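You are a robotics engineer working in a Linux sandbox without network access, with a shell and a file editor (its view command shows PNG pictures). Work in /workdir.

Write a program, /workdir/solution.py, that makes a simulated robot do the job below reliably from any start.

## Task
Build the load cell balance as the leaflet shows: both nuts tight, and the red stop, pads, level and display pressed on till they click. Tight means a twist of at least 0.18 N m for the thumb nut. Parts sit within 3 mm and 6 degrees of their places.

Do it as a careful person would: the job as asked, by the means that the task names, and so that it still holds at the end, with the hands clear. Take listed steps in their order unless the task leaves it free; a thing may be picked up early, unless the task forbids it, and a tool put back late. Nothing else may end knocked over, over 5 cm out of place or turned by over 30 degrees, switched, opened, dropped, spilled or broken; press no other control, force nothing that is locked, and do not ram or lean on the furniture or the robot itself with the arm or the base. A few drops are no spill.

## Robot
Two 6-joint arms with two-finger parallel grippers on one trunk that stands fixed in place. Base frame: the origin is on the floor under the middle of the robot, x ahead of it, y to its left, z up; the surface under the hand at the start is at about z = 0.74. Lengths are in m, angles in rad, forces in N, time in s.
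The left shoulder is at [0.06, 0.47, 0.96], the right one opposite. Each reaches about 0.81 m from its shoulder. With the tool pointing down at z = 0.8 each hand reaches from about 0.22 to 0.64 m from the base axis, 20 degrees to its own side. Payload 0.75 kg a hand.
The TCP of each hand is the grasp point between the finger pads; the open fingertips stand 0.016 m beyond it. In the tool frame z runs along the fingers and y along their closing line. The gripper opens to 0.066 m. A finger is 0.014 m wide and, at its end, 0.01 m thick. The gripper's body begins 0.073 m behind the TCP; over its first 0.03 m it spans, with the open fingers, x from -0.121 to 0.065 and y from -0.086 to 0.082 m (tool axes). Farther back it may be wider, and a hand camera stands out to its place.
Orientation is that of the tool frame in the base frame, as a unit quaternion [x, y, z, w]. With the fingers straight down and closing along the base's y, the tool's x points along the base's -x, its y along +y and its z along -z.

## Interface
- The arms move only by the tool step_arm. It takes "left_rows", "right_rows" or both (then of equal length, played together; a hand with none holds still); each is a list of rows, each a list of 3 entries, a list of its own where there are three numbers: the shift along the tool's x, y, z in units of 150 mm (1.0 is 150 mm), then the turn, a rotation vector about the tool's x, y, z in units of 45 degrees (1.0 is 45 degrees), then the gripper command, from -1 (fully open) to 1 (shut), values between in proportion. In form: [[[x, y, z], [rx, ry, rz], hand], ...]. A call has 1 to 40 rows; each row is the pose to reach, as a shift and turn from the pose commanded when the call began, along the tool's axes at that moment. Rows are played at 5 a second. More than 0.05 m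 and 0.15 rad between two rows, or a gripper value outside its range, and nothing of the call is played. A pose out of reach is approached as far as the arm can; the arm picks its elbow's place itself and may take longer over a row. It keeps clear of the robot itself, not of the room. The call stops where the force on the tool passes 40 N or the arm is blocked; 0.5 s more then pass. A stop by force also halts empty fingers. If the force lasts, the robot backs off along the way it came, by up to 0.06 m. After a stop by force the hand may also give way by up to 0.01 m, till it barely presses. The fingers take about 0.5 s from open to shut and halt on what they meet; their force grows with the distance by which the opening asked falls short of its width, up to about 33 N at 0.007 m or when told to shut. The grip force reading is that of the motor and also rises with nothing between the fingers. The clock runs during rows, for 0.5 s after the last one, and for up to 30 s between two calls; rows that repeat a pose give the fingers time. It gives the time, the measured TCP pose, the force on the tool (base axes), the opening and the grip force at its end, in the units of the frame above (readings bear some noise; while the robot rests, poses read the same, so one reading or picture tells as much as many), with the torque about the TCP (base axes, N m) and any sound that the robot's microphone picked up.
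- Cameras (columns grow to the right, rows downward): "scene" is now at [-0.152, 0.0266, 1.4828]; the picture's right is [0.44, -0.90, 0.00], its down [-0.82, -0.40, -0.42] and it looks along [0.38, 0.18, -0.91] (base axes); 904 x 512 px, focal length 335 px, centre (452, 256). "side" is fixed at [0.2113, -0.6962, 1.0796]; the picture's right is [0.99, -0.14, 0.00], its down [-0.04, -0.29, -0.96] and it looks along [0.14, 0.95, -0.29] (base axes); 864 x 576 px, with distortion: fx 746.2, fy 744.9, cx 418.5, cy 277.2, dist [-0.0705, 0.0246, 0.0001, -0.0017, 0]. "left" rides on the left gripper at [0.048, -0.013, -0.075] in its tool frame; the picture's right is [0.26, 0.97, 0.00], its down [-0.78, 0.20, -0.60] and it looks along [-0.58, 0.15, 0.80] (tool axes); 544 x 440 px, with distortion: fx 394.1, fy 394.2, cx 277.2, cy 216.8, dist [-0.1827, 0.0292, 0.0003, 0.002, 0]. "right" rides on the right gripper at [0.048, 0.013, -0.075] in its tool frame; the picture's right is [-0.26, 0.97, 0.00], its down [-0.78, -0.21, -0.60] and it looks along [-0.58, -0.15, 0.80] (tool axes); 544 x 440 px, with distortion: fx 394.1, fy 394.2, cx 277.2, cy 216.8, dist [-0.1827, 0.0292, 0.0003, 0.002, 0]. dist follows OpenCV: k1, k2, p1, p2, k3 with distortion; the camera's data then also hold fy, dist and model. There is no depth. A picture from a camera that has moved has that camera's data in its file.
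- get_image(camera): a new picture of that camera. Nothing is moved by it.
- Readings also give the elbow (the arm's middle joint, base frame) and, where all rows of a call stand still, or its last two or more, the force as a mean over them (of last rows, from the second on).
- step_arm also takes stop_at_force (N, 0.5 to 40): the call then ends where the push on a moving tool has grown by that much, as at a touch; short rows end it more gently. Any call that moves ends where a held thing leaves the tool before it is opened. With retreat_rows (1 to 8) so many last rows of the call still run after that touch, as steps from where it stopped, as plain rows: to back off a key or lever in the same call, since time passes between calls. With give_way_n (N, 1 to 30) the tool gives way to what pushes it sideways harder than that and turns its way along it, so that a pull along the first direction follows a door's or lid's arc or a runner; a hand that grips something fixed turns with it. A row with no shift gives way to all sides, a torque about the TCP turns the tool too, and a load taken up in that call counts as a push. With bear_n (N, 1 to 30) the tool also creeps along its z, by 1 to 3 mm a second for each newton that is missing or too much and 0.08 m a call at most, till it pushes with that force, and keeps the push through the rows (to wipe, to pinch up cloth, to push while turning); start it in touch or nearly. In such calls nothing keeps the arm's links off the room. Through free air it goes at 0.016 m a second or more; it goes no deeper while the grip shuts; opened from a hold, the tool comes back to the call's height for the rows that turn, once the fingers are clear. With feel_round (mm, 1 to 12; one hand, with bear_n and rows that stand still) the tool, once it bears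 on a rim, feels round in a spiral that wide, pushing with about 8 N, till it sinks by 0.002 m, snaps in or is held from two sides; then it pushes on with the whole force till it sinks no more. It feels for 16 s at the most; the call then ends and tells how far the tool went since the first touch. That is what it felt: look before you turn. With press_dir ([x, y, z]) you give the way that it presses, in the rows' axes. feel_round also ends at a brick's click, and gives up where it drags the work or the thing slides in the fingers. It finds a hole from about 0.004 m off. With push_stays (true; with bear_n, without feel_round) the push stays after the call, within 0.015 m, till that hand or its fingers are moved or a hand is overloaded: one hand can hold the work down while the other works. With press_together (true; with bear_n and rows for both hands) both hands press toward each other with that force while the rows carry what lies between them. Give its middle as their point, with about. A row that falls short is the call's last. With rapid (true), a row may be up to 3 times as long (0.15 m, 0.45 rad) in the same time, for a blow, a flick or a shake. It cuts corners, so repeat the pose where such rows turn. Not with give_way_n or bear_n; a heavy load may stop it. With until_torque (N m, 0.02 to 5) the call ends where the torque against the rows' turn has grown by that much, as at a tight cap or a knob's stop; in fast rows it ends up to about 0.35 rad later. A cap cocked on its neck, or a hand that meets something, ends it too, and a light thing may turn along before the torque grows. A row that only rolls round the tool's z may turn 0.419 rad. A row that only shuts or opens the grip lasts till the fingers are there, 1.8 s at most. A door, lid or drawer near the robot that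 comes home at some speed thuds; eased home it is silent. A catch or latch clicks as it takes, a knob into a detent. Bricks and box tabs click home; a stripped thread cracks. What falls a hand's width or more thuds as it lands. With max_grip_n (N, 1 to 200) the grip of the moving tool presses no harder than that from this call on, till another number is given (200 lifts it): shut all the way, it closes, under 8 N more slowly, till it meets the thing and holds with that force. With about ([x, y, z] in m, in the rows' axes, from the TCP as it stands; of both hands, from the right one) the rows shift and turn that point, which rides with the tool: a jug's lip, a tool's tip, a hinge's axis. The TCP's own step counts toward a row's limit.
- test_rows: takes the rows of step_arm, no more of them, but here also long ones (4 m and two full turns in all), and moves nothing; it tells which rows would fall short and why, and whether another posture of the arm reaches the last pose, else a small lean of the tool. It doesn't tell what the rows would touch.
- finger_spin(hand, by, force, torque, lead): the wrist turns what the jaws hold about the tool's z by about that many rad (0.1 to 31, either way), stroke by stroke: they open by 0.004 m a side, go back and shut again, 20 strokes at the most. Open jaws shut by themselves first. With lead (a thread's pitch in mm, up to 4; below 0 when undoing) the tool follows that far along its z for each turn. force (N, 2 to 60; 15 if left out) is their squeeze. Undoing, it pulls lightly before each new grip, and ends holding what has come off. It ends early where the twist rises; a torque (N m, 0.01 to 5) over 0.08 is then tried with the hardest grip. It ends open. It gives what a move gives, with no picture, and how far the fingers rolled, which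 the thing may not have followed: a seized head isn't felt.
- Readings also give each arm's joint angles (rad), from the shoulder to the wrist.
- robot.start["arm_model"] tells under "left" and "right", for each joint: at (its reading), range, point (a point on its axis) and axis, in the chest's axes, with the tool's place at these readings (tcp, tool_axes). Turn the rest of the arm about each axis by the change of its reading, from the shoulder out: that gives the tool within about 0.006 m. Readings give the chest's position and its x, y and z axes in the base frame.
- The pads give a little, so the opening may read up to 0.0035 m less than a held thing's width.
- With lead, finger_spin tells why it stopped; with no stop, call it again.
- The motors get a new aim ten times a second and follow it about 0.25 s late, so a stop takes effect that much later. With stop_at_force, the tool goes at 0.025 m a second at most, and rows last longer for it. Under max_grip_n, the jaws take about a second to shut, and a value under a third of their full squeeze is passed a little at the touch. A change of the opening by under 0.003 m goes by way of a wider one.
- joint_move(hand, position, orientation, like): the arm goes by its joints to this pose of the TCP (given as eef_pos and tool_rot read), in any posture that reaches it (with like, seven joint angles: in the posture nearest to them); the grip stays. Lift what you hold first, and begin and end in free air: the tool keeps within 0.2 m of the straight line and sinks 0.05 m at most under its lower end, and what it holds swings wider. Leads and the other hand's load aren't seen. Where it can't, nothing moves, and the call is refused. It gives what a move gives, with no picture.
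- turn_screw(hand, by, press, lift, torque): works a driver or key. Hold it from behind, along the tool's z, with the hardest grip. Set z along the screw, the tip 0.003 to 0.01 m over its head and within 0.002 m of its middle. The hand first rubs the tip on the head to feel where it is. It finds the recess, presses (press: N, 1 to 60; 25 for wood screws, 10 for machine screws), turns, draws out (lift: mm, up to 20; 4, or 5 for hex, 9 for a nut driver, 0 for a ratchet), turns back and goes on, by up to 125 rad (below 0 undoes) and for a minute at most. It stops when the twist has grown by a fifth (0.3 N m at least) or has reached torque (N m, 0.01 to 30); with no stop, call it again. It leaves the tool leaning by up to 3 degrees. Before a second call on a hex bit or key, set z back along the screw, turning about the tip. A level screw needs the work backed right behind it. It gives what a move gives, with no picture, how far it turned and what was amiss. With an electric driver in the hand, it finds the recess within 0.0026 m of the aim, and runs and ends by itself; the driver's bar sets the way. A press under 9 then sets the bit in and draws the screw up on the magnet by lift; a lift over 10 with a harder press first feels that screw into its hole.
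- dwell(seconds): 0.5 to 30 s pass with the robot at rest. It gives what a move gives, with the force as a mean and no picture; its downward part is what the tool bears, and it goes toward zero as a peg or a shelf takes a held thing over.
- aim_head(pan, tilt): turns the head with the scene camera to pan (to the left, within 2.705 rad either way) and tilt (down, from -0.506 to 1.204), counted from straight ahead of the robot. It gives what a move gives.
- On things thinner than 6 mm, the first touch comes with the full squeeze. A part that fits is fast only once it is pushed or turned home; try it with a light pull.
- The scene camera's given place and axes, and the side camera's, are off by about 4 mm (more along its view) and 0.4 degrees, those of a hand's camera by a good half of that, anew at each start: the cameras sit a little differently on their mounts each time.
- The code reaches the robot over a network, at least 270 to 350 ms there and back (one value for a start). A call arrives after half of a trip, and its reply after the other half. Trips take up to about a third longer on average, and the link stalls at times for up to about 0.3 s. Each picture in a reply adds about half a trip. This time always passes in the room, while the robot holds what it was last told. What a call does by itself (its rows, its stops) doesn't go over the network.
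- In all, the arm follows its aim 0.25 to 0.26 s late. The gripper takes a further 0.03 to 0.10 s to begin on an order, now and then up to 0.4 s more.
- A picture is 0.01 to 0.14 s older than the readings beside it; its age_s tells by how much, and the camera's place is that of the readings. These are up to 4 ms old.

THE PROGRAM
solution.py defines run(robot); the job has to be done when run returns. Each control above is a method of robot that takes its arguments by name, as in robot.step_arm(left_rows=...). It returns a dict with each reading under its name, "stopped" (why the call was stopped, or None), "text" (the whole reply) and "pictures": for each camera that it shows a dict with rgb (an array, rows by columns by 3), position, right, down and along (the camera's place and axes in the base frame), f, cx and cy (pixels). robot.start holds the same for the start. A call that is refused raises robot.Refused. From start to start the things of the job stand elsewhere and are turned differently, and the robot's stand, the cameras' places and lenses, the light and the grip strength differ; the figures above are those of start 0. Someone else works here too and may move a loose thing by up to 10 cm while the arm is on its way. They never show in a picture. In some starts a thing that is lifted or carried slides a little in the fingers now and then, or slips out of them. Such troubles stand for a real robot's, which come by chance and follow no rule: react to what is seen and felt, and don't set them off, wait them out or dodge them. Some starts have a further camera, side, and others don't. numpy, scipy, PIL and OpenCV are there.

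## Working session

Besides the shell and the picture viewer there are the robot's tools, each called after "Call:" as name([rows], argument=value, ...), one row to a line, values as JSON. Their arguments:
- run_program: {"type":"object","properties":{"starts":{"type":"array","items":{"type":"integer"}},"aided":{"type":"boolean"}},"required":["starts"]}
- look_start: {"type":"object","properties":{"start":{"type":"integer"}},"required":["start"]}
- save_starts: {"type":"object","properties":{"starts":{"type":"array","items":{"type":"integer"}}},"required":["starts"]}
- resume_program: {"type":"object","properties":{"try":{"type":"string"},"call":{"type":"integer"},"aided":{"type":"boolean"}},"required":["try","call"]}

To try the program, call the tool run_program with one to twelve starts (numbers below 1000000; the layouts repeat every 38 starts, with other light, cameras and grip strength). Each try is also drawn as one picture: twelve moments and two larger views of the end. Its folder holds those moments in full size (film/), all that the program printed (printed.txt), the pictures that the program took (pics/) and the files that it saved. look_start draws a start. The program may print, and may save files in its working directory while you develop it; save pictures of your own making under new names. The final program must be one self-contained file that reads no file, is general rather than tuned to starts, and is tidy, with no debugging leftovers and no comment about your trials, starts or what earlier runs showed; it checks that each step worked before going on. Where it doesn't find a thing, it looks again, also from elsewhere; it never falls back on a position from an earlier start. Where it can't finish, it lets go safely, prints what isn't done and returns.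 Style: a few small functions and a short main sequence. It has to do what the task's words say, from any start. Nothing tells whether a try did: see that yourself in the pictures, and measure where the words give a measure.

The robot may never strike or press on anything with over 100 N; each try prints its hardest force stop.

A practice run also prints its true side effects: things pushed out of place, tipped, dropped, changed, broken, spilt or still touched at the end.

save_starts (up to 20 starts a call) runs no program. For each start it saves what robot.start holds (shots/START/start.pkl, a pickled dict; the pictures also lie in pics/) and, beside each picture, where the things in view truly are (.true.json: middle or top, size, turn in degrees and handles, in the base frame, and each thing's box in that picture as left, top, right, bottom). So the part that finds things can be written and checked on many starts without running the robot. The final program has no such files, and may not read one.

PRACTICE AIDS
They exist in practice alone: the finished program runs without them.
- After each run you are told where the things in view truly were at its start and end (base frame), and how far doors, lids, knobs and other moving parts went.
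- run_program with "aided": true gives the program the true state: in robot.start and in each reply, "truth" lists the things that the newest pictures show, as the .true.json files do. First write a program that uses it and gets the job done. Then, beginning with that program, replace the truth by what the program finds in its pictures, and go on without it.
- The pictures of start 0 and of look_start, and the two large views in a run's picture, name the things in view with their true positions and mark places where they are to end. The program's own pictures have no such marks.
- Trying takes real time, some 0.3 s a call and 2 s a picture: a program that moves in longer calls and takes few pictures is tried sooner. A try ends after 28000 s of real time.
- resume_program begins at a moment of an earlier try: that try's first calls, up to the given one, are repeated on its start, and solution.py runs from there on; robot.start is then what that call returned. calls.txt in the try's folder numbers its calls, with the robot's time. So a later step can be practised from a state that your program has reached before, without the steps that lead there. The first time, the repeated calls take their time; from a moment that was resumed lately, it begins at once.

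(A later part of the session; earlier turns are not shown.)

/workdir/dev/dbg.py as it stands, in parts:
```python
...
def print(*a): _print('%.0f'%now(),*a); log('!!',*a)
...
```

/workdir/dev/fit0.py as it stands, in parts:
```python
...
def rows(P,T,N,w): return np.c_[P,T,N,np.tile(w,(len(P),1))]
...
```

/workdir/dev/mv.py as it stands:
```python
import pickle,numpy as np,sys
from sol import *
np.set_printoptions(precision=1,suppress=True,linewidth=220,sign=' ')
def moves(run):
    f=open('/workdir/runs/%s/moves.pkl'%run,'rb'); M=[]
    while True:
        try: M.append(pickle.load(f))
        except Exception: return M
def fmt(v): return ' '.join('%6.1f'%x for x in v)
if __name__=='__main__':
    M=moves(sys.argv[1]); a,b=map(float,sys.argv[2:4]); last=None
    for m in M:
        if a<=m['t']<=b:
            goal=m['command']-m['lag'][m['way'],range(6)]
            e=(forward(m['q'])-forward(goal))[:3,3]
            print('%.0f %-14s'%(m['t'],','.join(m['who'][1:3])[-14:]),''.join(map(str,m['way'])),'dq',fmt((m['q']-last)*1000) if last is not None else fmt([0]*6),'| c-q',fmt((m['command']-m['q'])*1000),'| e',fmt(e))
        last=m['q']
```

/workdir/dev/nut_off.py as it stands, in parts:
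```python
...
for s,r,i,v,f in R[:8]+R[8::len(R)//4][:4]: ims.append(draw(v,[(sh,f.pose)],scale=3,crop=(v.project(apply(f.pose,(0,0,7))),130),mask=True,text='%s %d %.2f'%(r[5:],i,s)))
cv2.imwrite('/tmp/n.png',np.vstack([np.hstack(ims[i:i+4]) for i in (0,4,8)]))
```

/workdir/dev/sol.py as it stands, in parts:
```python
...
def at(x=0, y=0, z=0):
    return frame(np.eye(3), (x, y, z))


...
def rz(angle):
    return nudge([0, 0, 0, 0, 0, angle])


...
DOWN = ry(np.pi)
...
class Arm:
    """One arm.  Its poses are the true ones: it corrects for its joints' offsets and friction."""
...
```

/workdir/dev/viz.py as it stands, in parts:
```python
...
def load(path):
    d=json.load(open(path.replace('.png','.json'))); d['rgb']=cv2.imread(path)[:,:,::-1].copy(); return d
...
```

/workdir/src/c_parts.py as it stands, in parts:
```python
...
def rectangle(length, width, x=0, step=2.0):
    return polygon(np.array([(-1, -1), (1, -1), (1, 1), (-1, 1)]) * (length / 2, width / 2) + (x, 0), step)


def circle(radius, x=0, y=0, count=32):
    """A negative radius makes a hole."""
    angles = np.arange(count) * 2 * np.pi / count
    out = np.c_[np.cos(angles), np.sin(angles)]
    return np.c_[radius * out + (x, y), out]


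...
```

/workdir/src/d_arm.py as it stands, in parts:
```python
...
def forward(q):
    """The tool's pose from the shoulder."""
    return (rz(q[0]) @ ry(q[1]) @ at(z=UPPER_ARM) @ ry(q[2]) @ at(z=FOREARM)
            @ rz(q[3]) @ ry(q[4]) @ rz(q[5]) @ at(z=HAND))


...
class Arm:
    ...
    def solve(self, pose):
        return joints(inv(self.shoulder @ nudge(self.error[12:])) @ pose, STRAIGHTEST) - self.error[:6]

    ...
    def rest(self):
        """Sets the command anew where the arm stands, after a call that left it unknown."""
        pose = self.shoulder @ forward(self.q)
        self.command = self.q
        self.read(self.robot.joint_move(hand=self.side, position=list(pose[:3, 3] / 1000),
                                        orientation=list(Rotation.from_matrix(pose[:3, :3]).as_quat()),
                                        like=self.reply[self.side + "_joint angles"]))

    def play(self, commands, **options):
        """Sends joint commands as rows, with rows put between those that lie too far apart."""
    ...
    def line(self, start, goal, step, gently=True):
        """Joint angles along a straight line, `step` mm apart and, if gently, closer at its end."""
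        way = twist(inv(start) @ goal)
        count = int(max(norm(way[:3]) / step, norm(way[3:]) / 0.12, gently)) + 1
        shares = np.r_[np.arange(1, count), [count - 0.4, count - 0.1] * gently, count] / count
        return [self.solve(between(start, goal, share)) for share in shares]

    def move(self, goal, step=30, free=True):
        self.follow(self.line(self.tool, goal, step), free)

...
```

```bash
cd /workdir; cat > dev/mv2.py <<'E'
from mv import *
import cv2
W=400;H=260; rows=[]
for run,side in (('019_start48','left'),('019_start0','left'),('019_start59','left')):
    M=[m for m in moves(run) if m['side']==side]; ims=[np.full((H,W,3),255,np.uint8) for _ in range(6)]
    for p,m in zip(M,M[1:]):
        if m['who'][0]!='follow' or 'lower' in m['who'] or 'regrip' in m['who']: continue
        for j in range(6):
            dq=(m['q']-p['q'])[j]*1000; e=(m['command']-m['q'])[j]*1000+(25 if j==1 else 0)
            x=int(W/2+np.sign(dq)*np.log1p(abs(dq))*27); y=int(H/2-e*(3 if j==1 else 6))
            cv2.circle(ims[j],(x,y),2,(0,0,255) if m['way'][j] else (255,0,0),-1)
    for j,im in enumerate(ims):
        cv2.line(im,(0,H//2),(W,H//2),(0,0,0)); cv2.line(im,(W//2,0),(W//2,H),(0,0,0)); cv2.rectangle(im,(0,0),(W-1,H-1),(0,0,0))
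        for k in (-10,10): cv2.line(im,(0,H//2+k*(3 if j==1 else 6)),(W,H//2+k*(3 if j==1 else 6)),(200,200,200))
        for k in (-100,-10,10,100): x=int(W/2+np.sign(k)*np.log1p(abs(k))*27); cv2.line(im,(x,0),(x,H),(200,200,200))
        cv2.putText(im,'%s j%d'%(run,j+1),(4,14),0,0.45,(0,0,0))
    rows.append(np.vstack(ims))
cv2.imwrite('/tmp/n.png',np.hstack(rows))
E
dev/py dev/mv2.py
```

```text
(no output)
```

View /tmp/n.png

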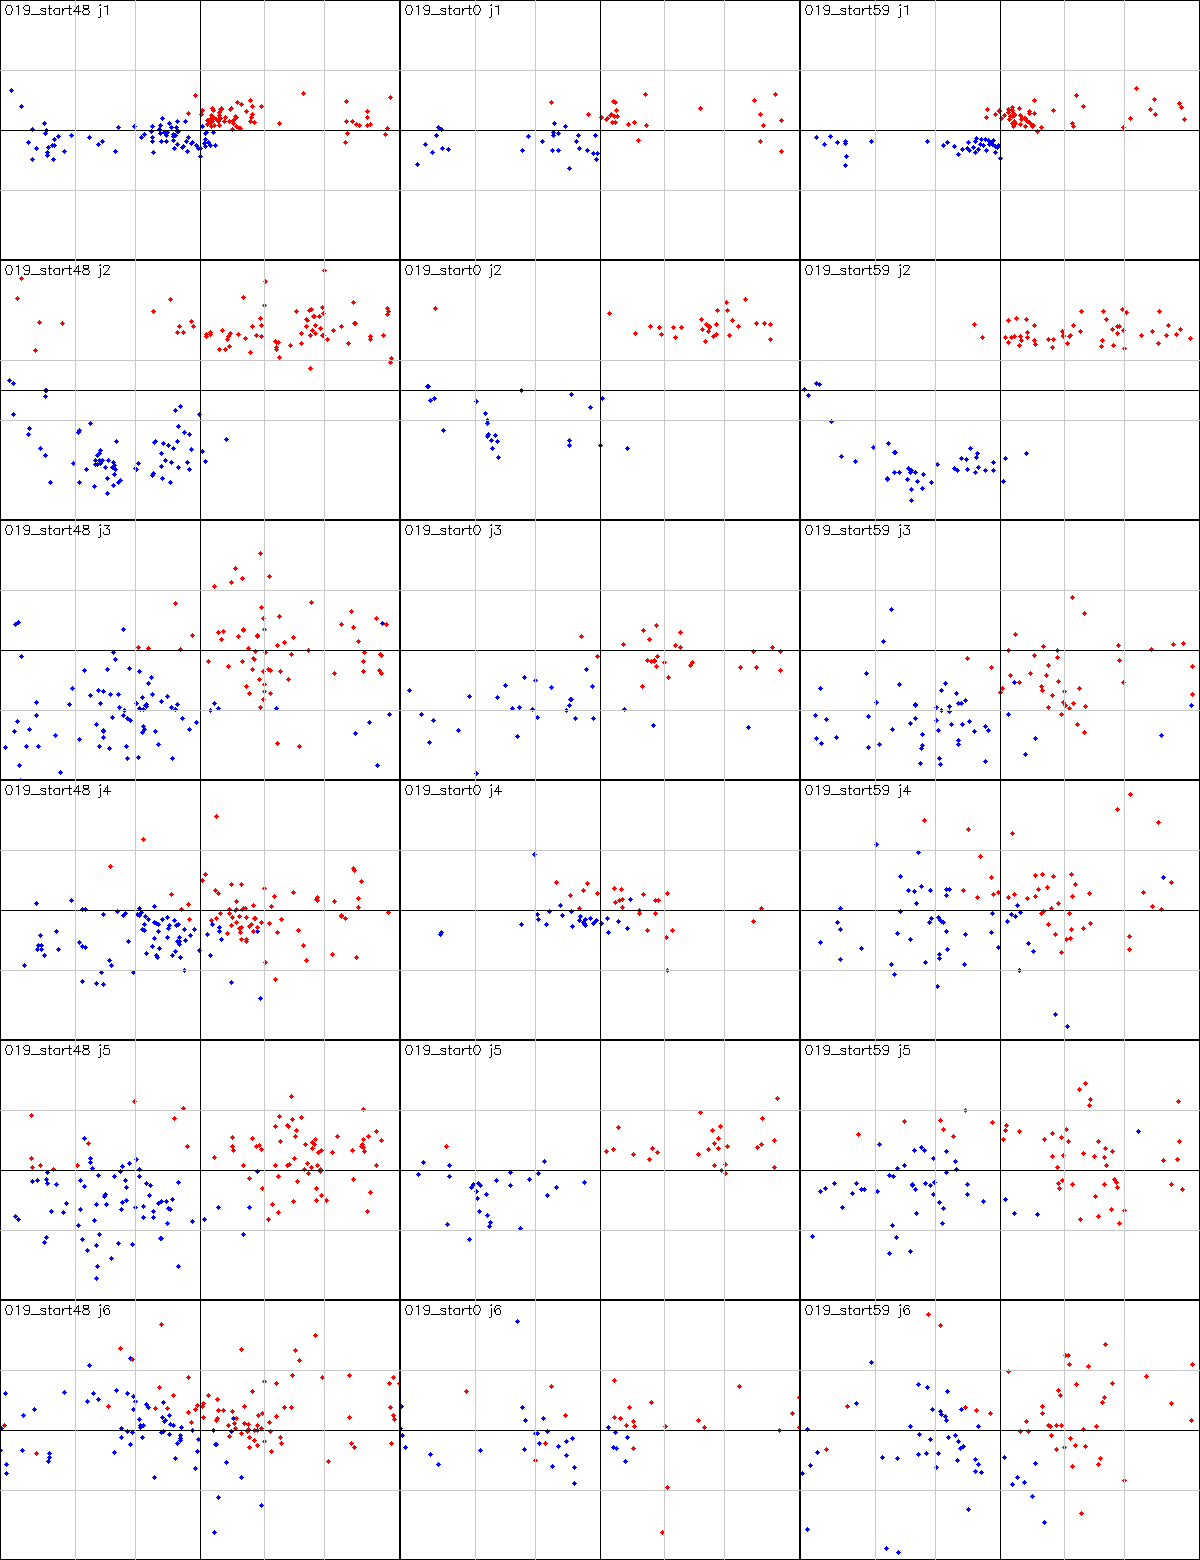

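```bash
cd /workdir; cat > dev/mv3.py <<'E'
from mv import *
for run,side in (('019_start48','left'),('019_start0','left'),('019_start59','left'),('019_start59','right')):
    M=[m for m in moves(run) if m['side']==side]
    F=[m for m in M if m['who'][0]=='follow' and 'lower' not in m['who'] and 'regrip' not in m['who']]
    A=np.array([np.delete(m['angles'],2) for m in F]); Q=np.array([m['q'] for m in F]); C=np.array([m['command'] for m in F]); Wy=np.array([m['way'] for m in F])
    print(run,side,len(F)); print(' A-Q mean',(A-Q).mean(0)*1000,'sd',(A-Q).std(0)*1000)
    for nm,X in ('Q',Q),('A',A):
        R=C-X
        for j in range(6):
            for w in (0,1): R[Wy[:,j]==w,j]-=np.median(R[Wy[:,j]==w,j])
        print(' C-%s sd'%nm,R.std(0)*1000, 'mad',np.median(abs(R),0)*1480)
        if nm=='Q': print(np.corrcoef(R.T).round(1))
E
dev/py dev/mv3.py
```

```text
019_start48 left 151
 A-Q mean [1559.6 -194.6  194.   339.7    1.3 -506.2] sd [  584.7     0.9     1.6   477.5     1.7  1457.1]
 C-Q sd [ 1.7  7.9  6.   4.6  4.8  5.5] mad [ 1.5  5.7  4.9  3.4  4.6  4.1]
[[ 1.  -0.   0.1 -0.3  0.   0.5]
 [-0.   1.  -0.3  0.   0.2 -0. ]
 [ 0.1 -0.3  1.  -0.2 -0.6  0.2]
 [-0.3  0.  -0.2  1.   0.2 -0.8]
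 [ 0.   0.2 -0.6  0.2  1.  -0.3]
 [ 0.5 -0.   0.2 -0.8 -0.3  1. ]]
 C-A sd [  581.3     7.9     5.9   475.1     4.9  1457.5] mad [ 249.6    5.9    5.   121.2    5.5  411.9]
019_start0 left 55
 A-Q mean [ 944.2 -195.3  195.2   59.4    0.7 -413.5] sd [  568.8     0.9     1.1   132.7     1.4  1088. ]
 C-Q sd [ 2.1  5.9  3.1  2.9  3.3  5.1] mad [ 2.1  5.7  2.6  1.7  2.3  2.6]
[[ 1.  -0.1  0.  -0.5 -0.1  0.6]
 [-0.1  1.  -0.1  0.   0.1 -0.1]
 [ 0.  -0.1  1.  -0.1 -0.7  0.1]
 [-0.5  0.  -0.1  1.   0.1 -0.8]
 [-0.1  0.1 -0.7  0.1  1.  -0.1]
 [ 0.6 -0.1  0.1 -0.8 -0.1  1. ]]
 C-A sd [  606.3     6.      3.1   132.9     3.4  1076.3] mad [  772.      6.1     2.6     8.4     3.1  1141.8]
019_start59 left 96
 A-Q mean [1412.1 -195.8  194.9 -127.5    1.7  113.2] sd [  446.9     0.9     1.5   434.6     1.5  1247.4]
 C-Q sd [ 1.3  6.8  5.2  6.8  5.2  7.5] mad [ 1.1  4.1  4.9  5.   5.2  5.5]
[[ 1.   0.3 -0.1 -0.2 -0.1  0.2]
 [ 0.3  1.  -0.1  0.2  0.1 -0.1]
 [-0.1 -0.1  1.   0.3 -0.7 -0.2]
 [-0.2  0.2  0.3  1.  -0.3 -0.9]
 [-0.1  0.1 -0.7 -0.3  1.   0.2]
 [ 0.2 -0.1 -0.2 -0.9  0.2  1. ]]
 C-A sd [  441.4     6.7     5.3   435.7     5.1  1247.8] mad [ 428.6    4.     4.8  479.4    5.   807.5]
019_start59 right 57
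 A-Q mean [   0.2 -195.9  195.3   -2.8    1.3    2.2] sd [  0.9   0.6   1.2  21.1   1.6  21.4]
 C-Q sd [  1.9   6.9   4.4  50.1   4.6  50.9] mad [  1.3   2.4   3.    8.6   4.   14.4]
[[ 1.  -0.4  0.  -0.  -0.1  0.1]
 [-0.4  1.  -0.3  0.1  0.3 -0.1]
 [ 0.  -0.3  1.  -0.2 -0.6  0.2]
 [-0.   0.1 -0.2  1.   0.3 -1. ]
 [-0.1  0.3 -0.6  0.3  1.  -0.3]
 [ 0.1 -0.1  0.2 -1.  -0.3  1. ]]
 C-A sd [  2.1   6.9   4.4  41.3   4.8  42. ] mad [  1.6   2.3   3.1   7.9   3.7  10.9]
```

```bash
cd /workdir; cat > dev/mv4.py <<'E'
from mv import *
def err(q,g):
    d=inv(rz(q[0])); A,B=d@forward(q),d@forward(g)
    return np.r_[(A-B)[:3,3],1000*Rotation.from_matrix(A[:3,:3]@B[:3,:3].T).as_rotvec()]
for run,side in (('019_start48','left'),('019_start0','left'),('019_start59','left'),('019_start64','left'),('019_start30','left')):
    M=[m for m in moves(run) if m['side']==side]
    F=[m for m in M if m['who'][0]=='follow' and ('settle' in m['who'] or 'approach' in m['who'][:3]) and 'regrip' not in m['who']]
    Q=np.array([m['q'] for m in F]); C=np.array([m['command'] for m in F]); Wy=np.array([m['way'] for m in F])
    L=np.array([[np.mean((C-Q)[Wy[:,j]==w,j]) for j in range(6)] for w in (0,1)])
    print(run,len(F),(L*1000).tolist().__repr__()[:0],L[0]*1000,L[1]*1000)
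    E=np.array([err(m['q'],m['command']-m['lag'][m['way'],range(6)]) for m in F]); print('  learnt',E.std(0))
    E=np.array([err(m['q'],m['command']-L[m['way'],range(6)]) for m in F]); print('  fixed ',E.std(0),'step sd/1.41',np.diff(E,axis=0).std(0)/1.41)
    if run.endswith('48'): print(E[20:50])
E
dev/py dev/mv4.py
```

```text
019_start48 90  [ -1.7 -43.7 -10.5  -5.2  -6.3  -1.9] [ 2.3 -4.7  0.9  1.3  2.4  3.4]
  learnt [ 1.3  0.9  2.3  2.5  5.8  2.6]
  fixed  [ 1.5  0.8  3.6  2.5  7.6  2.7] step sd/1.41 [ 1.2  0.7  2.2  2.4  6.1  2.4]
[[  1.5   0.8  -0.6   0.2  -4.    0.3]
 [ -1.1   0.4   0.6   0.2  -2.3  -4.9]
 [ -1.6   0.6  -1.5  -2.1  -1.6  -5.2]
 [ -0.7   0.2  -1.6  -3.2   9.1   2.8]
 [ -1.8   0.2  -5.4   0.6  12.1   3.4]
 [ -1.4  -0.3  -6.2  -0.3  11.4  -2.2]
 [ -1.2  -0.1  -5.5   0.3   6.5  -2.3]
 [ -0.6  -0.6  -1.4  -3.8   2.5  -2.9]
 [ -0.5  -0.5  -3.7   2.5   4.8  -0.3]
 [ -1.7  -0.2  -6.2   2.5   7.   -0.6]
 [ -2.   -0.3  -4.7  -3.8   9.2  -0.9]
 [ -0.1   1.3  -3.4   2.6   3.4   2.1]
 [ -0.6  -0.2  -4.5   3.5   9.6  -3.4]
 [ -2.2   0.2  -4.7   4.6   9.9  -4.2]
 [ -0.8   1.4  -2.1   1.    4.4   4.4]
 [ -0.7  -0.4  -1.4  -2.6   2.2  -1.5]
 [  0.7   0.2   2.7   3.1  -2.9   2.5]
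 [  0.5   0.1   4.7  -0.2 -17.6   3.7]
 [ -0.1  -0.5   1.2   1.7   0.4   4.1]
 [  1.1   0.8   4.4   1.5 -18.5   0.7]
 [  0.2   1.1   0.6  -1.2  -2.2  -1.9]
 [  1.4   0.2   5.    1.9 -20.1   4.4]
 [  0.8   0.3   3.1  -1.7  -4.1   1. ]
 [ -1.8   0.4  -5.5   5.3  16.3  -1.7]
 [ -0.5  -1.5   2.3  -4.6  -1.1   1.8]
 [ -0.3   0.9   0.9   3.3   0.8   1.5]
 [  1.1  -1.4   1.9  -1.5  -4.7   2.5]
 [ -2.9   0.2  -3.9  -2.1  11.3  -1.6]
 [ -1.3  -0.   -0.2  -4.5   4.1   1.4]
 [ -0.3  -0.4   0.3  -1.3  -4.1  -0.2]]
019_start0 28  [ -3.1 -34.   -8.2  -1.2  -4.3  -2.6] [ 2.3 -3.7 -0.9  1.3  3.6  0.2]
  learnt [ 0.9  0.7  1.2  2.1  4.3  3.2]
  fixed  [ 1.2  0.6  2.1  1.8  6.2  2.9] step sd/1.41 [ 0.9  0.6  1.3  1.8  4.3  3. ]
019_start59 58  [ -2.6 -48.6 -12.6  -3.5  -4.   -3.2] [ 2.7 -6.4 -3.5  2.8  3.4  2.6]
  learnt [ 1.4  0.7  2.2  2.9  7.   2.7]
  fixed  [ 1.2  0.6  2.3  2.8  6.   3. ] step sd/1.41 [ 1.1  0.6  2.   2.8  5.8  2.7]
019_start64 83  [ -1.8 -50.7 -14.8  -5.6  -2.2  -1.8] [ 2.9 -6.8 -5.3 -0.   5.1  4.3]
  learnt [ 1.3  0.9  1.7  2.3  5.8  2.8]
  fixed  [ 1.3  0.8  2.6  2.8  6.1  3.1] step sd/1.41 [ 1.   0.7  1.6  2.5  5.   2.6]
019_start30 31  [ -3.1 -40.1 -10.7  -1.   -3.1  -6.5] [ 2.  -7.4  1.1  4.1  1.   1.5]
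  learnt [ 1.1  0.6  1.8  2.1  5.7  3. ]
  fixed  [ 1.   0.6  2.1  2.4  5.   2.8] step sd/1.41 [ 0.7  0.5  1.7  2.6  4.2  2.5]
```

```bash
cd /workdir; cat > solution.py <<'E'
import numpy as np, pickle
def run(robot):
    L=[]
    def go(tag,rows,**k):
        r=robot.step_arm(left_rows=rows,**k); L.append((tag,{n:v for n,v in r.items() if n.startswith('left') or n=='time'}))
    def row(x=0,y=0,z=0,a=0,b=0,c=0): return [[x/150,y/150,z/150],[v/1000/(np.pi/4) for v in (a,b,c)],-1]
    go('go',[row(x=-20*k,z=15*k) for k in range(1,8)])
    for i in range(6): go('still',[row()]*2)
    for i in range(20): go('y',[row(y=0.3)]*2)
    for i in range(20): go('z',[row(z=0.5)]*2)
    for i in range(20): go('x',[row(x=-0.3)]*2)
    for i in range(20): go('roll',[row(c=2)]*2)
    for i in range(12): go('z5',[row(z=2)]*2)
    for i in range(6): go('still',[row()]*2)
    pickle.dump(L,open('L.pkl','wb'))
E
```

```text
(no output)
```

Call:
run_program(starts=[0], aided=true)

```text
start 0: the program ran to its end; ended at 133 s after 105 calls; force stops 0; side effects: none; picture: runs/021_start0/film.png
truly, at the start (base frame, m): blue spacer middle [0.371, 0.468, 0.746], turned -43.0 degrees; bar load cell middle [0.371, 0.355, 0.765], turned 5.0 degrees; blue spacer middle [0.506, 0.344, 0.746], turned -120.0 degrees; pan carrier middle [0.309, -0.108, 0.748], turned 179.0 degrees; round pan middle [0.525, -0.159, 0.753], turned -180.0 degrees; overload stop middle [0.266, 0.397, 0.746], turned -37.0 degrees; thumb nut middle [0.4, 0.29, 0.747], turned -66.0 degrees; thumb nut middle [0.503, 0.285, 0.747], turned 69.0 degrees; bubble level middle [0.547, 0.193, 0.748], turned -132.0 degrees; display module middle [0.497, 0.113, 0.751], turned 96.0 degrees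; pan pad middle [0.253, 0.162, 0.749], turned -105.0 degrees; pan pad middle [0.33, 0.404, 0.749], turned 79.0 degrees; pan pad middle [0.481, -0.068, 0.749], turned -135.0 degrees; pan pad middle [0.52, -0.034, 0.749], turned 103.0 degrees; balance base middle [0.365, 0.13, 0.768], turned -90.0 degrees; yellow tipped slug middle [0.35, -0.31, 0.76], turned 0.0 degrees
truly, at the end (base frame, m): blue spacer middle [0.371, 0.468, 0.746], turned -43.0 degrees; bar load cell middle [0.371, 0.355, 0.765], turned 5.0 degrees; blue spacer middle [0.506, 0.344, 0.746], turned -120.0 degrees; pan carrier middle [0.309, -0.108, 0.748], turned 179.0 degrees; round pan middle [0.525, -0.159, 0.753], turned -180.0 degrees; overload stop middle [0.266, 0.397, 0.746], turned -37.0 degrees; thumb nut middle [0.4, 0.29, 0.747], turned -66.0 degrees; thumb nut middle [0.503, 0.285, 0.747], turned 69.0 degrees; bubble level middle [0.547, 0.193, 0.748], turned -132.0 degrees; display module middle [0.497, 0.113, 0.751], turned 96.0 degrees; pan pad middle [0.253, 0.162, 0.749], turned -105.0 degrees; pan pad middle [0.33, 0.404, 0.749], turned 79.0 degrees; pan pad middle [0.481, -0.068, 0.749], turned -135.0 degrees; pan pad middle [0.52, -0.034, 0.749], turned 103.0 degrees; glue stick middle [0.685, 0.44, 0.788], turned -90.0 degrees; balance base middle [0.365, 0.13, 0.768], turned -90.0 degrees
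```

```bash
cd /workdir; dev/py - <<'E'
import pickle,numpy as np
from scipy.spatial.transform import Rotation
L=pickle.load(open('/workdir/runs/021_start0/L.pkl','rb'))
p0=np.array(L[0][1]['left_eef_pos']); R0=Rotation.from_quat(L[0][1]['left_tool_rot']); a0=np.array(L[0][1]['left_joint angles'])
print(L[0][1])
for i,(t,r) in enumerate(L):
    if t in('x','roll') and i%2: continue
    print('%-5s'%t,' '.join('%5.1f'%v for v in (np.array(r['left_eef_pos'])-p0)*1000),'|',' '.join('%4.0f'%v for v in (Rotation.from_quat(r['left_tool_rot'])*R0.inv()).as_rotvec()*1000),'|',' '.join('%4.0f'%v for v in np.delete(np.array(r['left_joint angles'])-a0,2)*1000))
E
```

```text
{'time': 2.2, 'left_eef_pos': [0.4938, 0.3144, 0.8916], 'left_tool_rot': [0.001, 1.0, 0.002, -0.006], 'left_contact_force': [-9.7, 3.2, 1.6], 'left_torque': [0.12, 0.31, -0.03], 'left_finger_gap': 0.066, 'left_finger_force': 0.1, 'left_joint angles': [0.344, 0.456, 0.0, 1.499, 0.002, 1.203, 0.34], 'left_elbow': [0.2364, 0.411, 1.2043], "left joints allow a turn about the tool's z of": [3.316, -2.618]}
go      0.0   0.0   0.0 |    0    0    0 |    0    0    0    0    0    0
still   1.0  -0.2  -0.2 |   -2    0    0 |    0    1   -5    0   -2    0
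still   1.4  -0.3  -0.1 |   -2   -2    0 |    0    1   -5    0   -2    0
still   1.7  -0.3   0.0 |   -2   -2    2 |   -2    3   -7    0   -2    0
still   1.9  -0.3   0.1 |   -2   -4    2 |   -2    3   -7    0   -2    0
still   2.2  -0.3   0.1 |   -4   -4    2 |   -2    3   -7    0   -2    0
still   2.6  -0.5   0.0 |   -4   -4    2 |   -2    3   -8    1   -2    0
y       2.8  -0.5   0.0 |   -4   -4    2 |   -2    3   -8    1   -4    0
y       3.0  -0.5   0.0 |   -4   -4    2 |   -2    5   -8    1   -4    0
y       3.1  -0.5   0.0 |   -4   -4    2 |   -2    5  -10    1   -4    0
y       3.4  -0.4  -0.3 |   -4   -4    2 |   -2    5  -10    1   -4    0
y       3.5  -0.4  -0.3 |   -4   -4    2 |   -2    5  -10    1   -4   -1
y       3.7   0.5  -0.1 |   -4   -4    0 |   -4    5  -10    1   -4   -3
y       3.8   0.6  -0.1 |   -4   -4    0 |   -5    5  -12    1   -4   -5
y       4.0   0.6  -0.2 |   -4   -4    0 |   -5    7  -12    1   -4   -5
y       4.1   0.8  -0.3 |   -4   -4    0 |   -5    7  -12    1   -4   -5
y       4.2   0.9  -0.3 |   -4   -4    0 |   -5    7  -12    1   -4   -5
y       4.2   1.0  -0.4 |   -4   -4    0 |   -5    7  -12    1   -4   -5
y       4.6   1.1  -0.2 |   -4   -4    0 |   -5    7  -12    1   -4   -5
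y       4.6   1.1  -0.3 |   -4   -4    0 |   -7    7  -12    1   -4   -5
y       4.6   1.2  -0.4 |   -4   -4    2 |   -7    7  -12    1   -4   -5
y       4.6   1.4  -0.6 |   -4   -4    0 |   -7    8  -12    1   -4   -7
y       4.7   1.5  -0.6 |   -4   -4    0 |   -7    8  -12    1   -4   -7
y       4.7   2.5  -1.1 |   -4   -4    0 |   -9    8  -12    1   -4   -8
y       4.6   2.6  -1.3 |   -4   -4    0 |   -9    8  -12    1   -4   -8
y       4.8   3.2  -1.5 |   -4   -4    0 |  -11    8  -10    1   -4  -12
y       4.7   3.3  -1.6 |   -4   -4    0 |  -11    8  -10    1   -4  -12
z       4.7   3.4  -1.7 |   -4   -4    0 |  -11    8  -10    1   -4  -12
z       4.6   3.5  -1.8 |   -4   -4    0 |  -11    8  -10    1   -4  -12
z       4.7   3.6  -1.9 |   -4   -2    0 |  -12    8  -10    1   -6  -12
z       4.6   3.8  -2.0 |   -4   -2    0 |  -12    8  -10    1   -6  -12
z       5.3   3.5  -2.4 |   -6   -6    0 |  -12    8   -8    1   -9  -12
z       5.2   3.6  -2.6 |   -4   -6    0 |  -12    8   -8    1   -9  -12
z       5.7   3.5  -2.9 |   -6   -8    0 |  -12    8   -8    1  -14  -12
z       5.6   3.7  -3.0 |   -6   -8    0 |  -12   10   -7    1  -14  -12
z       5.5   3.8  -3.5 |   -6   -8    0 |  -12   10   -5    1  -16  -12
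z       5.3   3.7  -3.9 |   -6   -8    0 |  -12   10   -5    1  -16  -12
z       5.3   3.7  -4.2 |   -6   -8    0 |  -12   10   -5    1  -18  -12
z       5.3   3.8  -4.4 |   -6   -8    0 |  -12   10   -3    1  -18  -12
z       5.4   4.0  -5.1 |   -6   -8    0 |  -12   10   -2    1  -20  -12
z       5.3   4.0  -5.3 |   -6   -8    0 |  -12   10   -2    1  -21  -12
z       5.7   3.9  -5.6 |   -6  -10    0 |  -12   12   -2    1  -25  -12
z       5.4   4.0  -5.9 |   -6   -8    0 |  -12   12    0    1  -25  -12
z       5.3   4.0  -6.3 |   -6   -8    0 |  -12   12    2    1  -27  -12
z       5.2   4.0  -6.7 |   -6   -8    0 |  -12   12    2    1  -27  -12
z       4.8   4.1  -7.4 |   -6   -8    0 |  -12   12    4    1  -30  -12
z       4.7   4.1  -7.9 |   -6   -8    0 |  -12   13    5    1  -30  -12
x       4.7   4.2  -8.2 |   -6   -8    0 |  -12   13    5    1  -30  -12
x       4.9   4.2  -8.8 |   -6   -8    0 |  -12   15    4    1  -30  -12
x       5.1   4.3  -9.0 |   -6   -8    0 |  -14   15    4    1  -30  -12
x       6.0   4.2  -9.7 |   -6   -8    2 |  -14   20   -2    1  -30  -12
x       6.5   3.9 -10.4 |   -6   -4    0 |  -14   22   -3    1  -28  -14
x       7.2   4.0 -10.2 |   -6   -6    0 |  -14   24   -5    1  -28  -14
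x       7.9   4.0  -9.6 |   -6   -6    0 |  -14   24   -8    1  -27  -15
x       8.3   4.1  -9.5 |   -6   -8    0 |  -16   26  -10    1  -27  -15
x       9.0   4.1 -10.1 |   -6   -6    0 |  -16   29  -14    1  -27  -15
x       9.3   4.1 -10.1 |   -6   -8    0 |  -16   29  -15    1  -25  -15
roll    9.9   4.0 -10.0 |   -6   -8    0 |  -16   31  -17    1  -25  -15
roll    9.9   4.0 -10.2 |   -6   -6   -6 |  -16   31  -19    1  -23  -22
roll   10.1   4.0 -10.0 |   -6   -6   -6 |  -16   33  -21    1  -23  -22
roll   10.3   4.0 -10.0 |   -6   -6  -14 |  -16   33  -22    1  -21  -29
roll   10.4   4.0 -10.1 |   -6   -6  -14 |  -16   33  -22    1  -21  -29
roll   10.5   4.1 -10.2 |   -6   -6  -22 |  -16   34  -22    1  -21  -38
roll   10.6   4.0 -10.2 |   -6   -6  -22 |  -16   34  -24    1  -21  -38
roll   10.6   4.0 -10.2 |   -6   -6  -30 |  -16   34  -24    1  -20  -45
roll   10.5   4.2 -10.5 |   -6   -6  -30 |  -18   36  -24    1  -20  -45
roll   10.8   4.9 -11.2 |   -0   -8  -32 |  -18   36  -22   -4  -21  -49
z5     10.9   4.8 -11.6 |   -0   -8  -32 |  -16   36  -21   -4  -25  -49
z5     11.3   4.6 -12.1 |   -2  -12  -32 |  -16   36  -19   -4  -32  -49
z5     11.4   4.5 -13.0 |   -2  -14  -34 |  -16   36  -15   -4  -37  -49
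z5     11.8   4.3 -14.5 |   -2  -14  -34 |  -16   38  -15   -4  -41  -49
z5     12.2   4.2 -16.3 |   -4  -16  -34 |  -16   41  -14   -4  -48  -49
z5     11.7   4.4 -18.3 |   -4  -16  -34 |  -16   43   -8   -4  -53  -49
z5     11.8   4.1 -20.8 |   -2  -14  -34 |  -16   48   -8   -4  -58  -49
z5     12.2   4.1 -22.7 |   -2  -14  -34 |  -16   52   -7   -4  -62  -49
z5     12.3   4.0 -23.9 |   -2  -16  -34 |  -16   54   -5   -4  -65  -49
z5     12.4   3.8 -26.1 |   -2  -16  -34 |  -16   55   -3   -4  -72  -49
z5     12.6   3.9 -28.4 |   -2  -16  -34 |  -16   59   -2   -4  -77  -49
z5     12.5   3.9 -30.5 |   -2  -16  -34 |  -16   62    2   -4  -82  -49
still  12.3   4.0 -30.9 |   -2  -14  -34 |  -16   64    2   -4  -82  -49
still  11.9   4.0 -31.2 |   -2  -14  -34 |  -16   64    2   -4  -84  -49
still  11.7   4.1 -31.6 |   -2  -14  -36 |  -16   64    4   -4  -84  -49
still  11.6   4.2 -31.9 |   -2  -12  -36 |  -16   64    4   -4  -84  -49
still  11.4   4.2 -32.3 |   -2  -12  -36 |  -16   64    5   -4  -84  -49
still  11.3   4.3 -32.7 |   -2  -10  -36 |  -16   64    5   -4  -84  -49
```

```bash
cd /workdir; cat src/[a-e]_*.py > solution.py; cat >> solution.py <<'E'
import pickle
def run(robot):
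    arm=Arm(robot,'left'); arm.rest(); L=[]; rng=np.random.default_rng(0)
    home=at(*arm.shoulder[:2,3],830)@rz(-0.7)@at(560)@DOWN
    arm.move(home); play=arm.play
    def dither(cs,amp,n,tail):
        cs=[c.copy() for c in cs[:-1]]; cs+=[cs[-1].copy() for _ in range(tail)]
        for k in range(2,min(len(cs),n)+1,2): cs[-k][5]+=amp
        return cs
    for name,f in dict(A=lambda cs:cs,B=lambda cs:dither(cs,0.012,2,2),C=lambda cs:dither(cs,0.012,99,1),D=lambda cs:dither(cs,0.02,99,3)).items():
        arm.play=lambda cs,f=f: play(f(list(cs)))
        rng=np.random.default_rng(0)
        for i in range(45):
            goal=at(*rng.normal(0,(2,2,3)))@home; lag=arm.lag.copy()
            arm.move(goal,6); L.append(dict(name=name,q=arm.q,command=arm.command,way=arm.way,lag=lag,goal=arm.solve(goal)))
    pickle.dump(L,open('L.pkl','wb'))
E
cat > dev/mv5.py <<'E'
from mv import *
def err(q,g):
    d=inv(rz(q[0])); A,B=d@forward(q),d@forward(g)
    return np.r_[(A-B)[:3,3],1000*Rotation.from_matrix(A[:3,:3]@B[:3,:3].T).as_rotvec()]
for run in sys.argv[1:]:
  LL=pickle.load(open('/workdir/runs/%s/L.pkl'%run,'rb'))
  for name in sorted({m['name'] for m in LL}):
    F=[m for m in LL if m['name']==name][5:]
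    Q=np.array([m['q'] for m in F]); C=np.array([m['command'] for m in F]); Wy=np.array([m['way'] for m in F])
    L=np.array([[np.mean((C-Q)[Wy[:,j]==w,j]) for j in range(6)] for w in (0,1)])
    print(name,L[0]*1000,L[1]*1000,'sd',(C-Q-L[Wy,range(6)]).std(0)*1000)
    E=np.array([err(m['q'],m['goal']) for m in F]); E2=np.array([err(m['q'],m['command']-L[m['way'],range(6)]) for m in F]); print('  rms',np.sqrt((E**2).mean(0)).round(2).tolist(),'fixed',E2.std(0).round(2).tolist())
E
```

```text
(no output)
```

Call:
run_program(starts=[0], aided=true)

```text
start 0: the program ran to its end; ended at 392 s after 182 calls; force stops 0; side effects: none; picture: runs/022_start0/film.png
truly, at the start (base frame, m): blue spacer middle [0.371, 0.468, 0.746], turned -43.0 degrees; bar load cell middle [0.371, 0.355, 0.765], turned 5.0 degrees; blue spacer middle [0.506, 0.344, 0.746], turned -120.0 degrees; pan carrier middle [0.309, -0.108, 0.748], turned 179.0 degrees; round pan middle [0.525, -0.159, 0.753], turned -180.0 degrees; overload stop middle [0.266, 0.397, 0.746], turned -37.0 degrees; thumb nut middle [0.4, 0.29, 0.747], turned -66.0 degrees; thumb nut middle [0.503, 0.285, 0.747], turned 69.0 degrees; bubble level middle [0.547, 0.193, 0.748], turned -132.0 degrees; display module middle [0.497, 0.113, 0.751], turned 96.0 degrees; pan pad middle [0.253, 0.162, 0.749], turned -105.0 degrees; pan pad middle [0.33, 0.404, 0.749], turned 79.0 degrees; pan pad middle [0.481, -0.068, 0.749], turned -135.0 degrees; pan pad middle [0.52, -0.034, 0.749], turned 103.0 degrees; balance base middle [0.365, 0.13, 0.768], turned -90.0 degrees; yellow tipped slug middle [0.35, -0.31, 0.76], turned 0.0 degrees
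truly, at the end (base frame, m): blue spacer middle [0.371, 0.468, 0.746], turned -43.0 degrees; bar load cell middle [0.371, 0.355, 0.765], turned 5.0 degrees; blue spacer middle [0.506, 0.344, 0.746], turned -120.0 degrees; pan carrier middle [0.309, -0.108, 0.748], turned 179.0 degrees; round pan middle [0.525, -0.159, 0.753], turned -180.0 degrees; overload stop middle [0.266, 0.397, 0.746], turned -37.0 degrees; thumb nut middle [0.4, 0.29, 0.747], turned -66.0 degrees; thumb nut middle [0.503, 0.285, 0.747], turned 69.0 degrees; bubble level middle [0.547, 0.193, 0.748], turned -132.0 degrees; display module middle [0.497, 0.113, 0.751], turned 96.0 degrees; pan pad middle [0.253, 0.162, 0.749], turned -105.0 degrees; pan pad middle [0.33, 0.404, 0.749], turned 79.0 degrees; pan pad middle [0.481, -0.068, 0.749], turned -135.0 degrees; pan pad middle [0.52, -0.034, 0.749], turned 103.0 degrees; balance base middle [0.365, 0.13, 0.768], turned -90.0 degrees; balance leaflet middle [0.731, 0.156, 0.873], turned -89.0 degrees
```

```bash
cd /workdir; dev/py dev/mv5.py 022_start0
```

```text
A [ -3.3 -50.4 -16.5  -2.3  -3.5  -2.1] [ 3.4 -5.8 -1.4  1.1  6.3  0.9] sd [ 1.2  2.7  4.5  1.8  4.   2.6]
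  rms [0.82, 0.89, 0.78, 2.03, 3.81, 1.56] fixed [0.72, 0.6, 0.85, 1.79, 3.55, 2.01]
B [ -2.9 -47.2 -13.8  -0.1  -0.3  -5.8] [ 1.4 -7.5 -5.9  0.4  4.1 -4.8] sd [ 0.9  2.2  4.1  2.   3.7  2.5]
  rms [0.52, 0.54, 0.83, 1.99, 2.78, 3.24] fixed [0.42, 0.48, 0.6, 1.94, 2.3, 2.13]
C [ -3.9 -48.7 -15.4   1.   -1.9  -6.4] [ 1.3 -5.9 -2.5  0.8  4.8 -4.1] sd [ 1.1  3.   5.7  1.6  5.   1.7]
  rms [0.78, 0.67, 0.97, 1.74, 3.45, 3.1] fixed [0.62, 0.53, 0.72, 1.54, 2.87, 1.84]
D [ -2.2 -47.8 -12.9   0.3  -1.5  -4.1] [ 1.2 -8.  -3.8 -0.2  2.3 -5.4] sd [ 0.9  2.4  4.8  1.8  4.2  3.2]
  rms [0.84, 0.64, 1.28, 1.84, 2.97, 4.35] fixed [0.62, 0.48, 0.94, 1.72, 2.69, 2.5]
```

```bash
cd /workdir; cat > dev/mv6.py <<'E'
from mv import *
import glob,os
D=[]
for d in sorted(glob.glob('/workdir/runs/019_*')):
    for side in ('left','right'):
        M=[m for m in moves(os.path.basename(d)) if m['side']==side]; S=[]
        for p,m in zip(M,M[1:]):
            w=m['who']
            if w[0]!='follow' or 'lower' in w or 'set_down' in w[:3] and 'travel' not in w or w[:3]==['follow','move','pick'] or 'let_go' in w: continue
            S.append(dict(q=m['q'],c=m['command'],way=m['way'],lag=m['lag'],p=p['q'],fine='settle' in w and 'regrip' not in w,held=m['gap']<60 and m['grip']>10))
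        D.append(S)
pickle.dump(D,open('/tmp/D.pkl','wb'))
A=[s for S in D for s in S if s['q'][4]>0.3]; print(len(A))
def feats(q):
    return [1,np.sin(q[1]),np.sin(q[1]+q[2]),np.sin(q[1]+q[2]+q[4])]
for j in (0,1,2,3,4,5):
    for w in (0,1):
        S=[s for s in A if s['way'][j]==w]; X=np.array([feats(s['q']) for s in S]); y=np.array([(s['c']-s['q'])[j]*1000 for s in S])
        k=np.linalg.lstsq(X,y,rcond=None)[0]; print(j,w,len(S),'mean %.1f sd %.1f'%(y.mean(),y.std()),k,'res %.1f'%(y-X@k).std())
E
dev/py dev/mv6.py
```

```text
1167
0 0 553 mean -1.7 sd 1.9 [-2.4 -0.2  1.  -0.9] res 1.9
0 1 614 mean 2.3 sd 1.8 [ 2.1  0.6 -0.2  0.1] res 1.8
1 0 503 mean -39.4 sd 10.3 [ -8.4 -25.2 -18.9  -6.2] res 4.2
1 1 664 mean -5.0 sd 4.1 [ 2.8 -6.8 -3.5 -1.2] res 3.6
2 0 594 mean -12.6 sd 5.6 [  0.7   0.5 -14.8  -2.1] res 5.4
2 1 573 mean -0.9 sd 5.1 [ 7.8 -2.5 -8.5  1.6] res 4.9
3 0 586 mean -2.8 sd 3.4 [ 1.4 -1.5 -3.6 -2. ] res 3.3
3 1 581 mean 1.1 sd 3.2 [ 1.4  1.4 -1.3 -0.8] res 3.2
4 0 625 mean -3.1 sd 4.5 [-2.5 -0.5  0.1 -3.7] res 4.4
4 1 542 mean 3.2 sd 4.4 [ 0.3 -0.1  3.4 -2.9] res 4.4
5 0 599 mean -2.4 sd 4.2 [-3.8 -0.4  1.7  1.9] res 4.2
5 1 568 mean 3.3 sd 4.5 [ 1.9  0.1  1.4  0.6] res 4.5
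```

```bash
cd /workdir; cat > dev/mv7.py <<'E'
from mv import *
from scipy.optimize import minimize
D=pickle.load(open('/tmp/D.pkl','rb'))
def jac(q):
    A=forward(q); d=inv(rz(q[0]))[:3,:3]; out=[]
    for s in np.eye(6)*1e-5:
        B=forward(q+s); out.append(np.r_[d@(B-A)[:3,3],d@Rotation.from_matrix(B[:3,:3]@A[:3,:3].T).as_rotvec()]/1e-5)
    return np.array(out).T
for S in D:
    for s in S: s['J']=jac(s['q'])
def model(q):
    s=np.sin(np.cumsum(q[[1,2,4]])); load=s@(25,19,6)
    return np.array([[-2,-8.4-load,0.7-15*s[1]-2*s[2],-2.5,-3-3*s[2],-2.5],[2.2,3-0.2*load,6-8*s[1],1.2,3-3*s[2],3]])/1000
def rep(name,E):
    E=np.array(E); print('%-10s'%name,np.sqrt((E**2).mean(0)).round(2).tolist()[:3],'lat p50/p90',np.percentile(norm(E[:,:2],axis=1),[50,90]).round(2).tolist())
R=range(6)
rep('as run',[s['J']@(s['c']-s['q']-s['lag'][s['way'],R]) for S in D for s in S if s['fine']])
rep('model',[s['J']@(s['c']-s['q']-model(s['q'])[s['way'],R]) for S in D for s in S if s['fine']])
def gain(g,cl=0.015):
    E=[]
    for S in D:
        L=np.zeros((2,6))
        for s in S:
            e=s['c']-s['q']-(model(s['q'])+L)[s['way'],R]
            if s['fine']: E.append(s['J']@e)
            L[s['way'],R]+=g*np.clip(e,-cl,cl)
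    return E
for g in (0.05,0.1,0.2,0.3,0.5): rep('gain %g'%g,gain(g))
def gain2(g,h):
    E=[]
    for S in D:
        L=np.zeros((2,6))
        for s in S:
            e=s['c']-s['q']-(model(s['q'])+L)[s['way'],R]
            if s['fine']: E.append(s['J']@e)
            L[s['way'],R]+=g*np.clip(e,-0.01,0.01); L+=h*np.clip(e,-0.01,0.01)
    return E
for g,h in ((0,0.1),(0,0.2),(0.1,0.1),(0.1,0.2),(0.15,0.15),(0.2,0.1),(0.05,0.3)): rep('g %g %g'%(g,h),gain2(g,h))
E
dev/py dev/mv7.py
```

```text
as run     [1.17, 0.72, 1.67] lat p50/p90 [1.08, 2.08]
model      [1.32, 0.66, 3.07] lat p50/p90 [1.11, 2.32]
gain 0.05  [1.22, 0.65, 2.71] lat p50/p90 [1.01, 2.14]
gain 0.1   [1.18, 0.67, 2.51] lat p50/p90 [1.0, 2.05]
gain 0.2   [1.14, 0.71, 2.28] lat p50/p90 [0.94, 2.11]
gain 0.3   [1.12, 0.75, 2.13] lat p50/p90 [0.93, 2.04]
gain 0.5   [1.15, 0.86, 1.97] lat p50/p90 [0.99, 2.15]
g 0 0.1    [1.2, 0.67, 2.61] lat p50/p90 [1.05, 2.03]
g 0 0.2    [1.19, 0.68, 2.54] lat p50/p90 [1.05, 2.03]
g 0.1 0.1  [1.13, 0.67, 2.35] lat p50/p90 [0.96, 2.05]
g 0.1 0.2  [1.11, 0.68, 2.29] lat p50/p90 [0.97, 1.98]
g 0.15 0.15 [1.11, 0.69, 2.24] lat p50/p90 [0.96, 2.06]
g 0.2 0.1  [1.11, 0.69, 2.21] lat p50/p90 [0.95, 2.11]
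g 0.05 0.3 [1.13, 0.67, 2.36] lat p50/p90 [1.02, 2.04]
```

```bash
cd /workdir; for s in 0 1 27 3 30 48 51 52 59 64; do echo == $s; sed -n '/kept load cell/,/screw /p' runs/019_start$s/log.txt | grep -E "lined|lower|built|stopped" | cut -c1-70 | sed 's/\] \[.*\] False/]/' | tr -s ' ' | tr '\n' ';' | cut -c1-900; echo; done
```

```text
== 0
 lined [ 0.21 -0.67 0.14] 1.57; lined [0.03 0.05 0.32] 1.57; lower 3.0 [0.97 0.57 4.88]; lower 1.0 [1.05 0.53 4.73]; [47] built 0.90 76 [-0.2 -0.1 -0.6] [ 0. -0. -0.];

== 1
 lined [0.39 0.17 0.23] 1.08; lined [-0.49 -0.14 -0.68] 1.1; lower 3.0 [ 0.33 -0.96 5.46]; lower 1.0 [ 0.43 -0.96 5.36]; [45] built 0.81 68 [-0.2 -0.6 -0. ] [ 0. -0. 0.];

== 27
 lined [ 1.14 -0.18 1.09] 1.56; lined [-1.38 -0.74 -0.27] 1.57; lower 3.0 [ 1.63 -0.72 4.99]; lower 1.0 [ 1.63 -0.72 4.99]; [64] built 0.93 78 [ 0.2 0.1 -0.2] [ 0. -0. -0.];

== 3
 stopped: stopped in row 7 (left hand): the held thing left the tool;!! first nut: the arm was stopped in row 7 (left hand): the held thing; lined [ 0.69 -1.31 0.76] 0.83; lined [-0. -0.1 0.73] 0.84; lower 3.0 [-1.05 0.32 5.35]; lower 1.0 [-0.97 0.31 5.37]; [49] built 0.86 72 [-0. -0.4 -0.8] [ 0. -0. 0.];

== 30
 lined [0.55 0.24 2.47] 1.06; lined [-0.36 -0.18 -0.31] 1.07; lower 3.0 [-0.59 0.28 5.33]; lower 1.0 [-0.3 0.18 5.23]; [47] built 0.93 78 [-0.8 -0.5 -0.1] [0. 0. 0.];

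== 48
 lined [1.33 1. 2.21] 0.75; lined [-0.95 0.1 -0.45] 0.77; lower 3.0 [ 0.92 -1.87 7.36]; lower 1.0 [ 1.56 -2.72 6.2 ]; [67] built 0.15 13 [5.1 2.3 2.5] [-0. 0. 0.]; [69] built 0.29 25 [ 4.7 -1.7 0.8] [0. 0. 0.]; [71] built 0.29 25 [2.3 3.9 1.5] [-0. 0. -0.]; [73] built 0.16 14 [4.3 0.4 0.9] [0. 0. 0.]; lined [-0.05 0.33 0.07] 0.74; lined [-1.64 0.18 -3.03] 0.76; lower 3.0 [ 1.17 -1.7 12.56]; lined [-0.67 0.61 -2.72] 0.77; lower 3.0 [ 1.14 -0.76 9.78]; lined [ 0.28 -0.67 5.74] 0.59; lower 3.0 [-0.61 0.25 4.05]; lower 1.0 [-0.7 0.22 4.02]; stopped: stopped in row 8 (left hand): the torque grew by the amoun; [92] built 0.76 63 [ 0.1 -0.2 -0.3] [ 0. 0. -0.];

== 51
 lined [ 0.04 -0.79 -0.08] 1.38; lined [-0.16 0.07 0.24] 1.38; lower 3.0 [-0.03 0.29 5.19]; lower 1.0 [0.2 0.09 5.1 ]; [45] built 0.81 68 [ 0.1 -0.3 -0.6] [ 0. -0. 0.];

== 52
 lined [ 0.47 -0.3 -1.36] 1.26; lined [-0.33 -0.35 -0.1 ] 1.26; lower 3.0 [ 0.29 -0.89 6.12]; lower 1.0 [ 0.56 -1.22 5.33]; [91] built 0.81 68 [ 0.2 -1.6 0.3] [0. 0. 0.];

== 59
 lined [ 0.22 -0.48 0.27] 0.69; lined [1.53 0.1 3.87] 0.72; lower 3.0 [-0.45 0.38 5. ]; lower 1.0 [-0.27 0.34 4.87]; [81] built 0.93 78 [ 0.1 0.1 -0.1] [ 0. -0. -0.];

== 64
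 lined [ 0.29 0.09 -0.96] 0.8; lined [ 1.46 -0.19 2.74] 0.81; lower 3.0 [-1.21 0.28 5.11]; lower 1.0 [-1. 0.3 4.74]; [80] built 0.86 72 [ 0.3 -1.1 -0.6] [0. 0. 0.];
```

```bash
cd /workdir; cat > dev/mv8.py <<'E'
from mv import *
def jac(q):
    A=forward(q); out=[]
    for s in np.eye(6)*1e-5:
        B=forward(q+s); out.append(np.r_[(B-A)[:3,3]/1000,Rotation.from_matrix(B[:3,:3]@A[:3,:3].T).as_rotvec()]/1e-5)
    return np.array(out).T
import cv2
W=300; rows=[]
for run in ('019_start48','019_start64'):
    F=[m for m in moves(run) if m['side']=='left' and m['who'][0]=='follow' and 'settle' in m['who'] and 'regrip' not in m['who']]
    T=np.array([-jac(m['q']).T@np.r_[m['force'],m['torque']] for m in F]); E=np.array([m['command']-m['q'] for m in F])*1000; Wy=np.array([m['way'] for m in F]); ims=[]
    for j in range(6):
        im=np.full((W,W,3),255,np.uint8); cv2.rectangle(im,(0,0),(W-1,W-1),(0,0,0))
        x=(E[:,j]-E[:,j].min())/np.ptp(E[:,j])*260+20; y=280-(T[:,j]-T[:,j].min())/np.ptp(T[:,j])*260
        for a,b,w in zip(x,y,Wy[:,j]): cv2.circle(im,(int(a),int(b)),2,(0,0,255) if w else (255,0,0),-1)
        cv2.putText(im,'j%d c-q %.0f..%.0f  T %.2f..%.2f'%(j+1,E[:,j].min(),E[:,j].max(),T[:,j].min(),T[:,j].max()),(4,14),0,0.45,(0,0,0)); ims.append(im)
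    rows.append(np.hstack(ims))
cv2.imwrite('/tmp/n.png',np.vstack(rows))
E
dev/py dev/mv8.py
```

```text
(no output)
```

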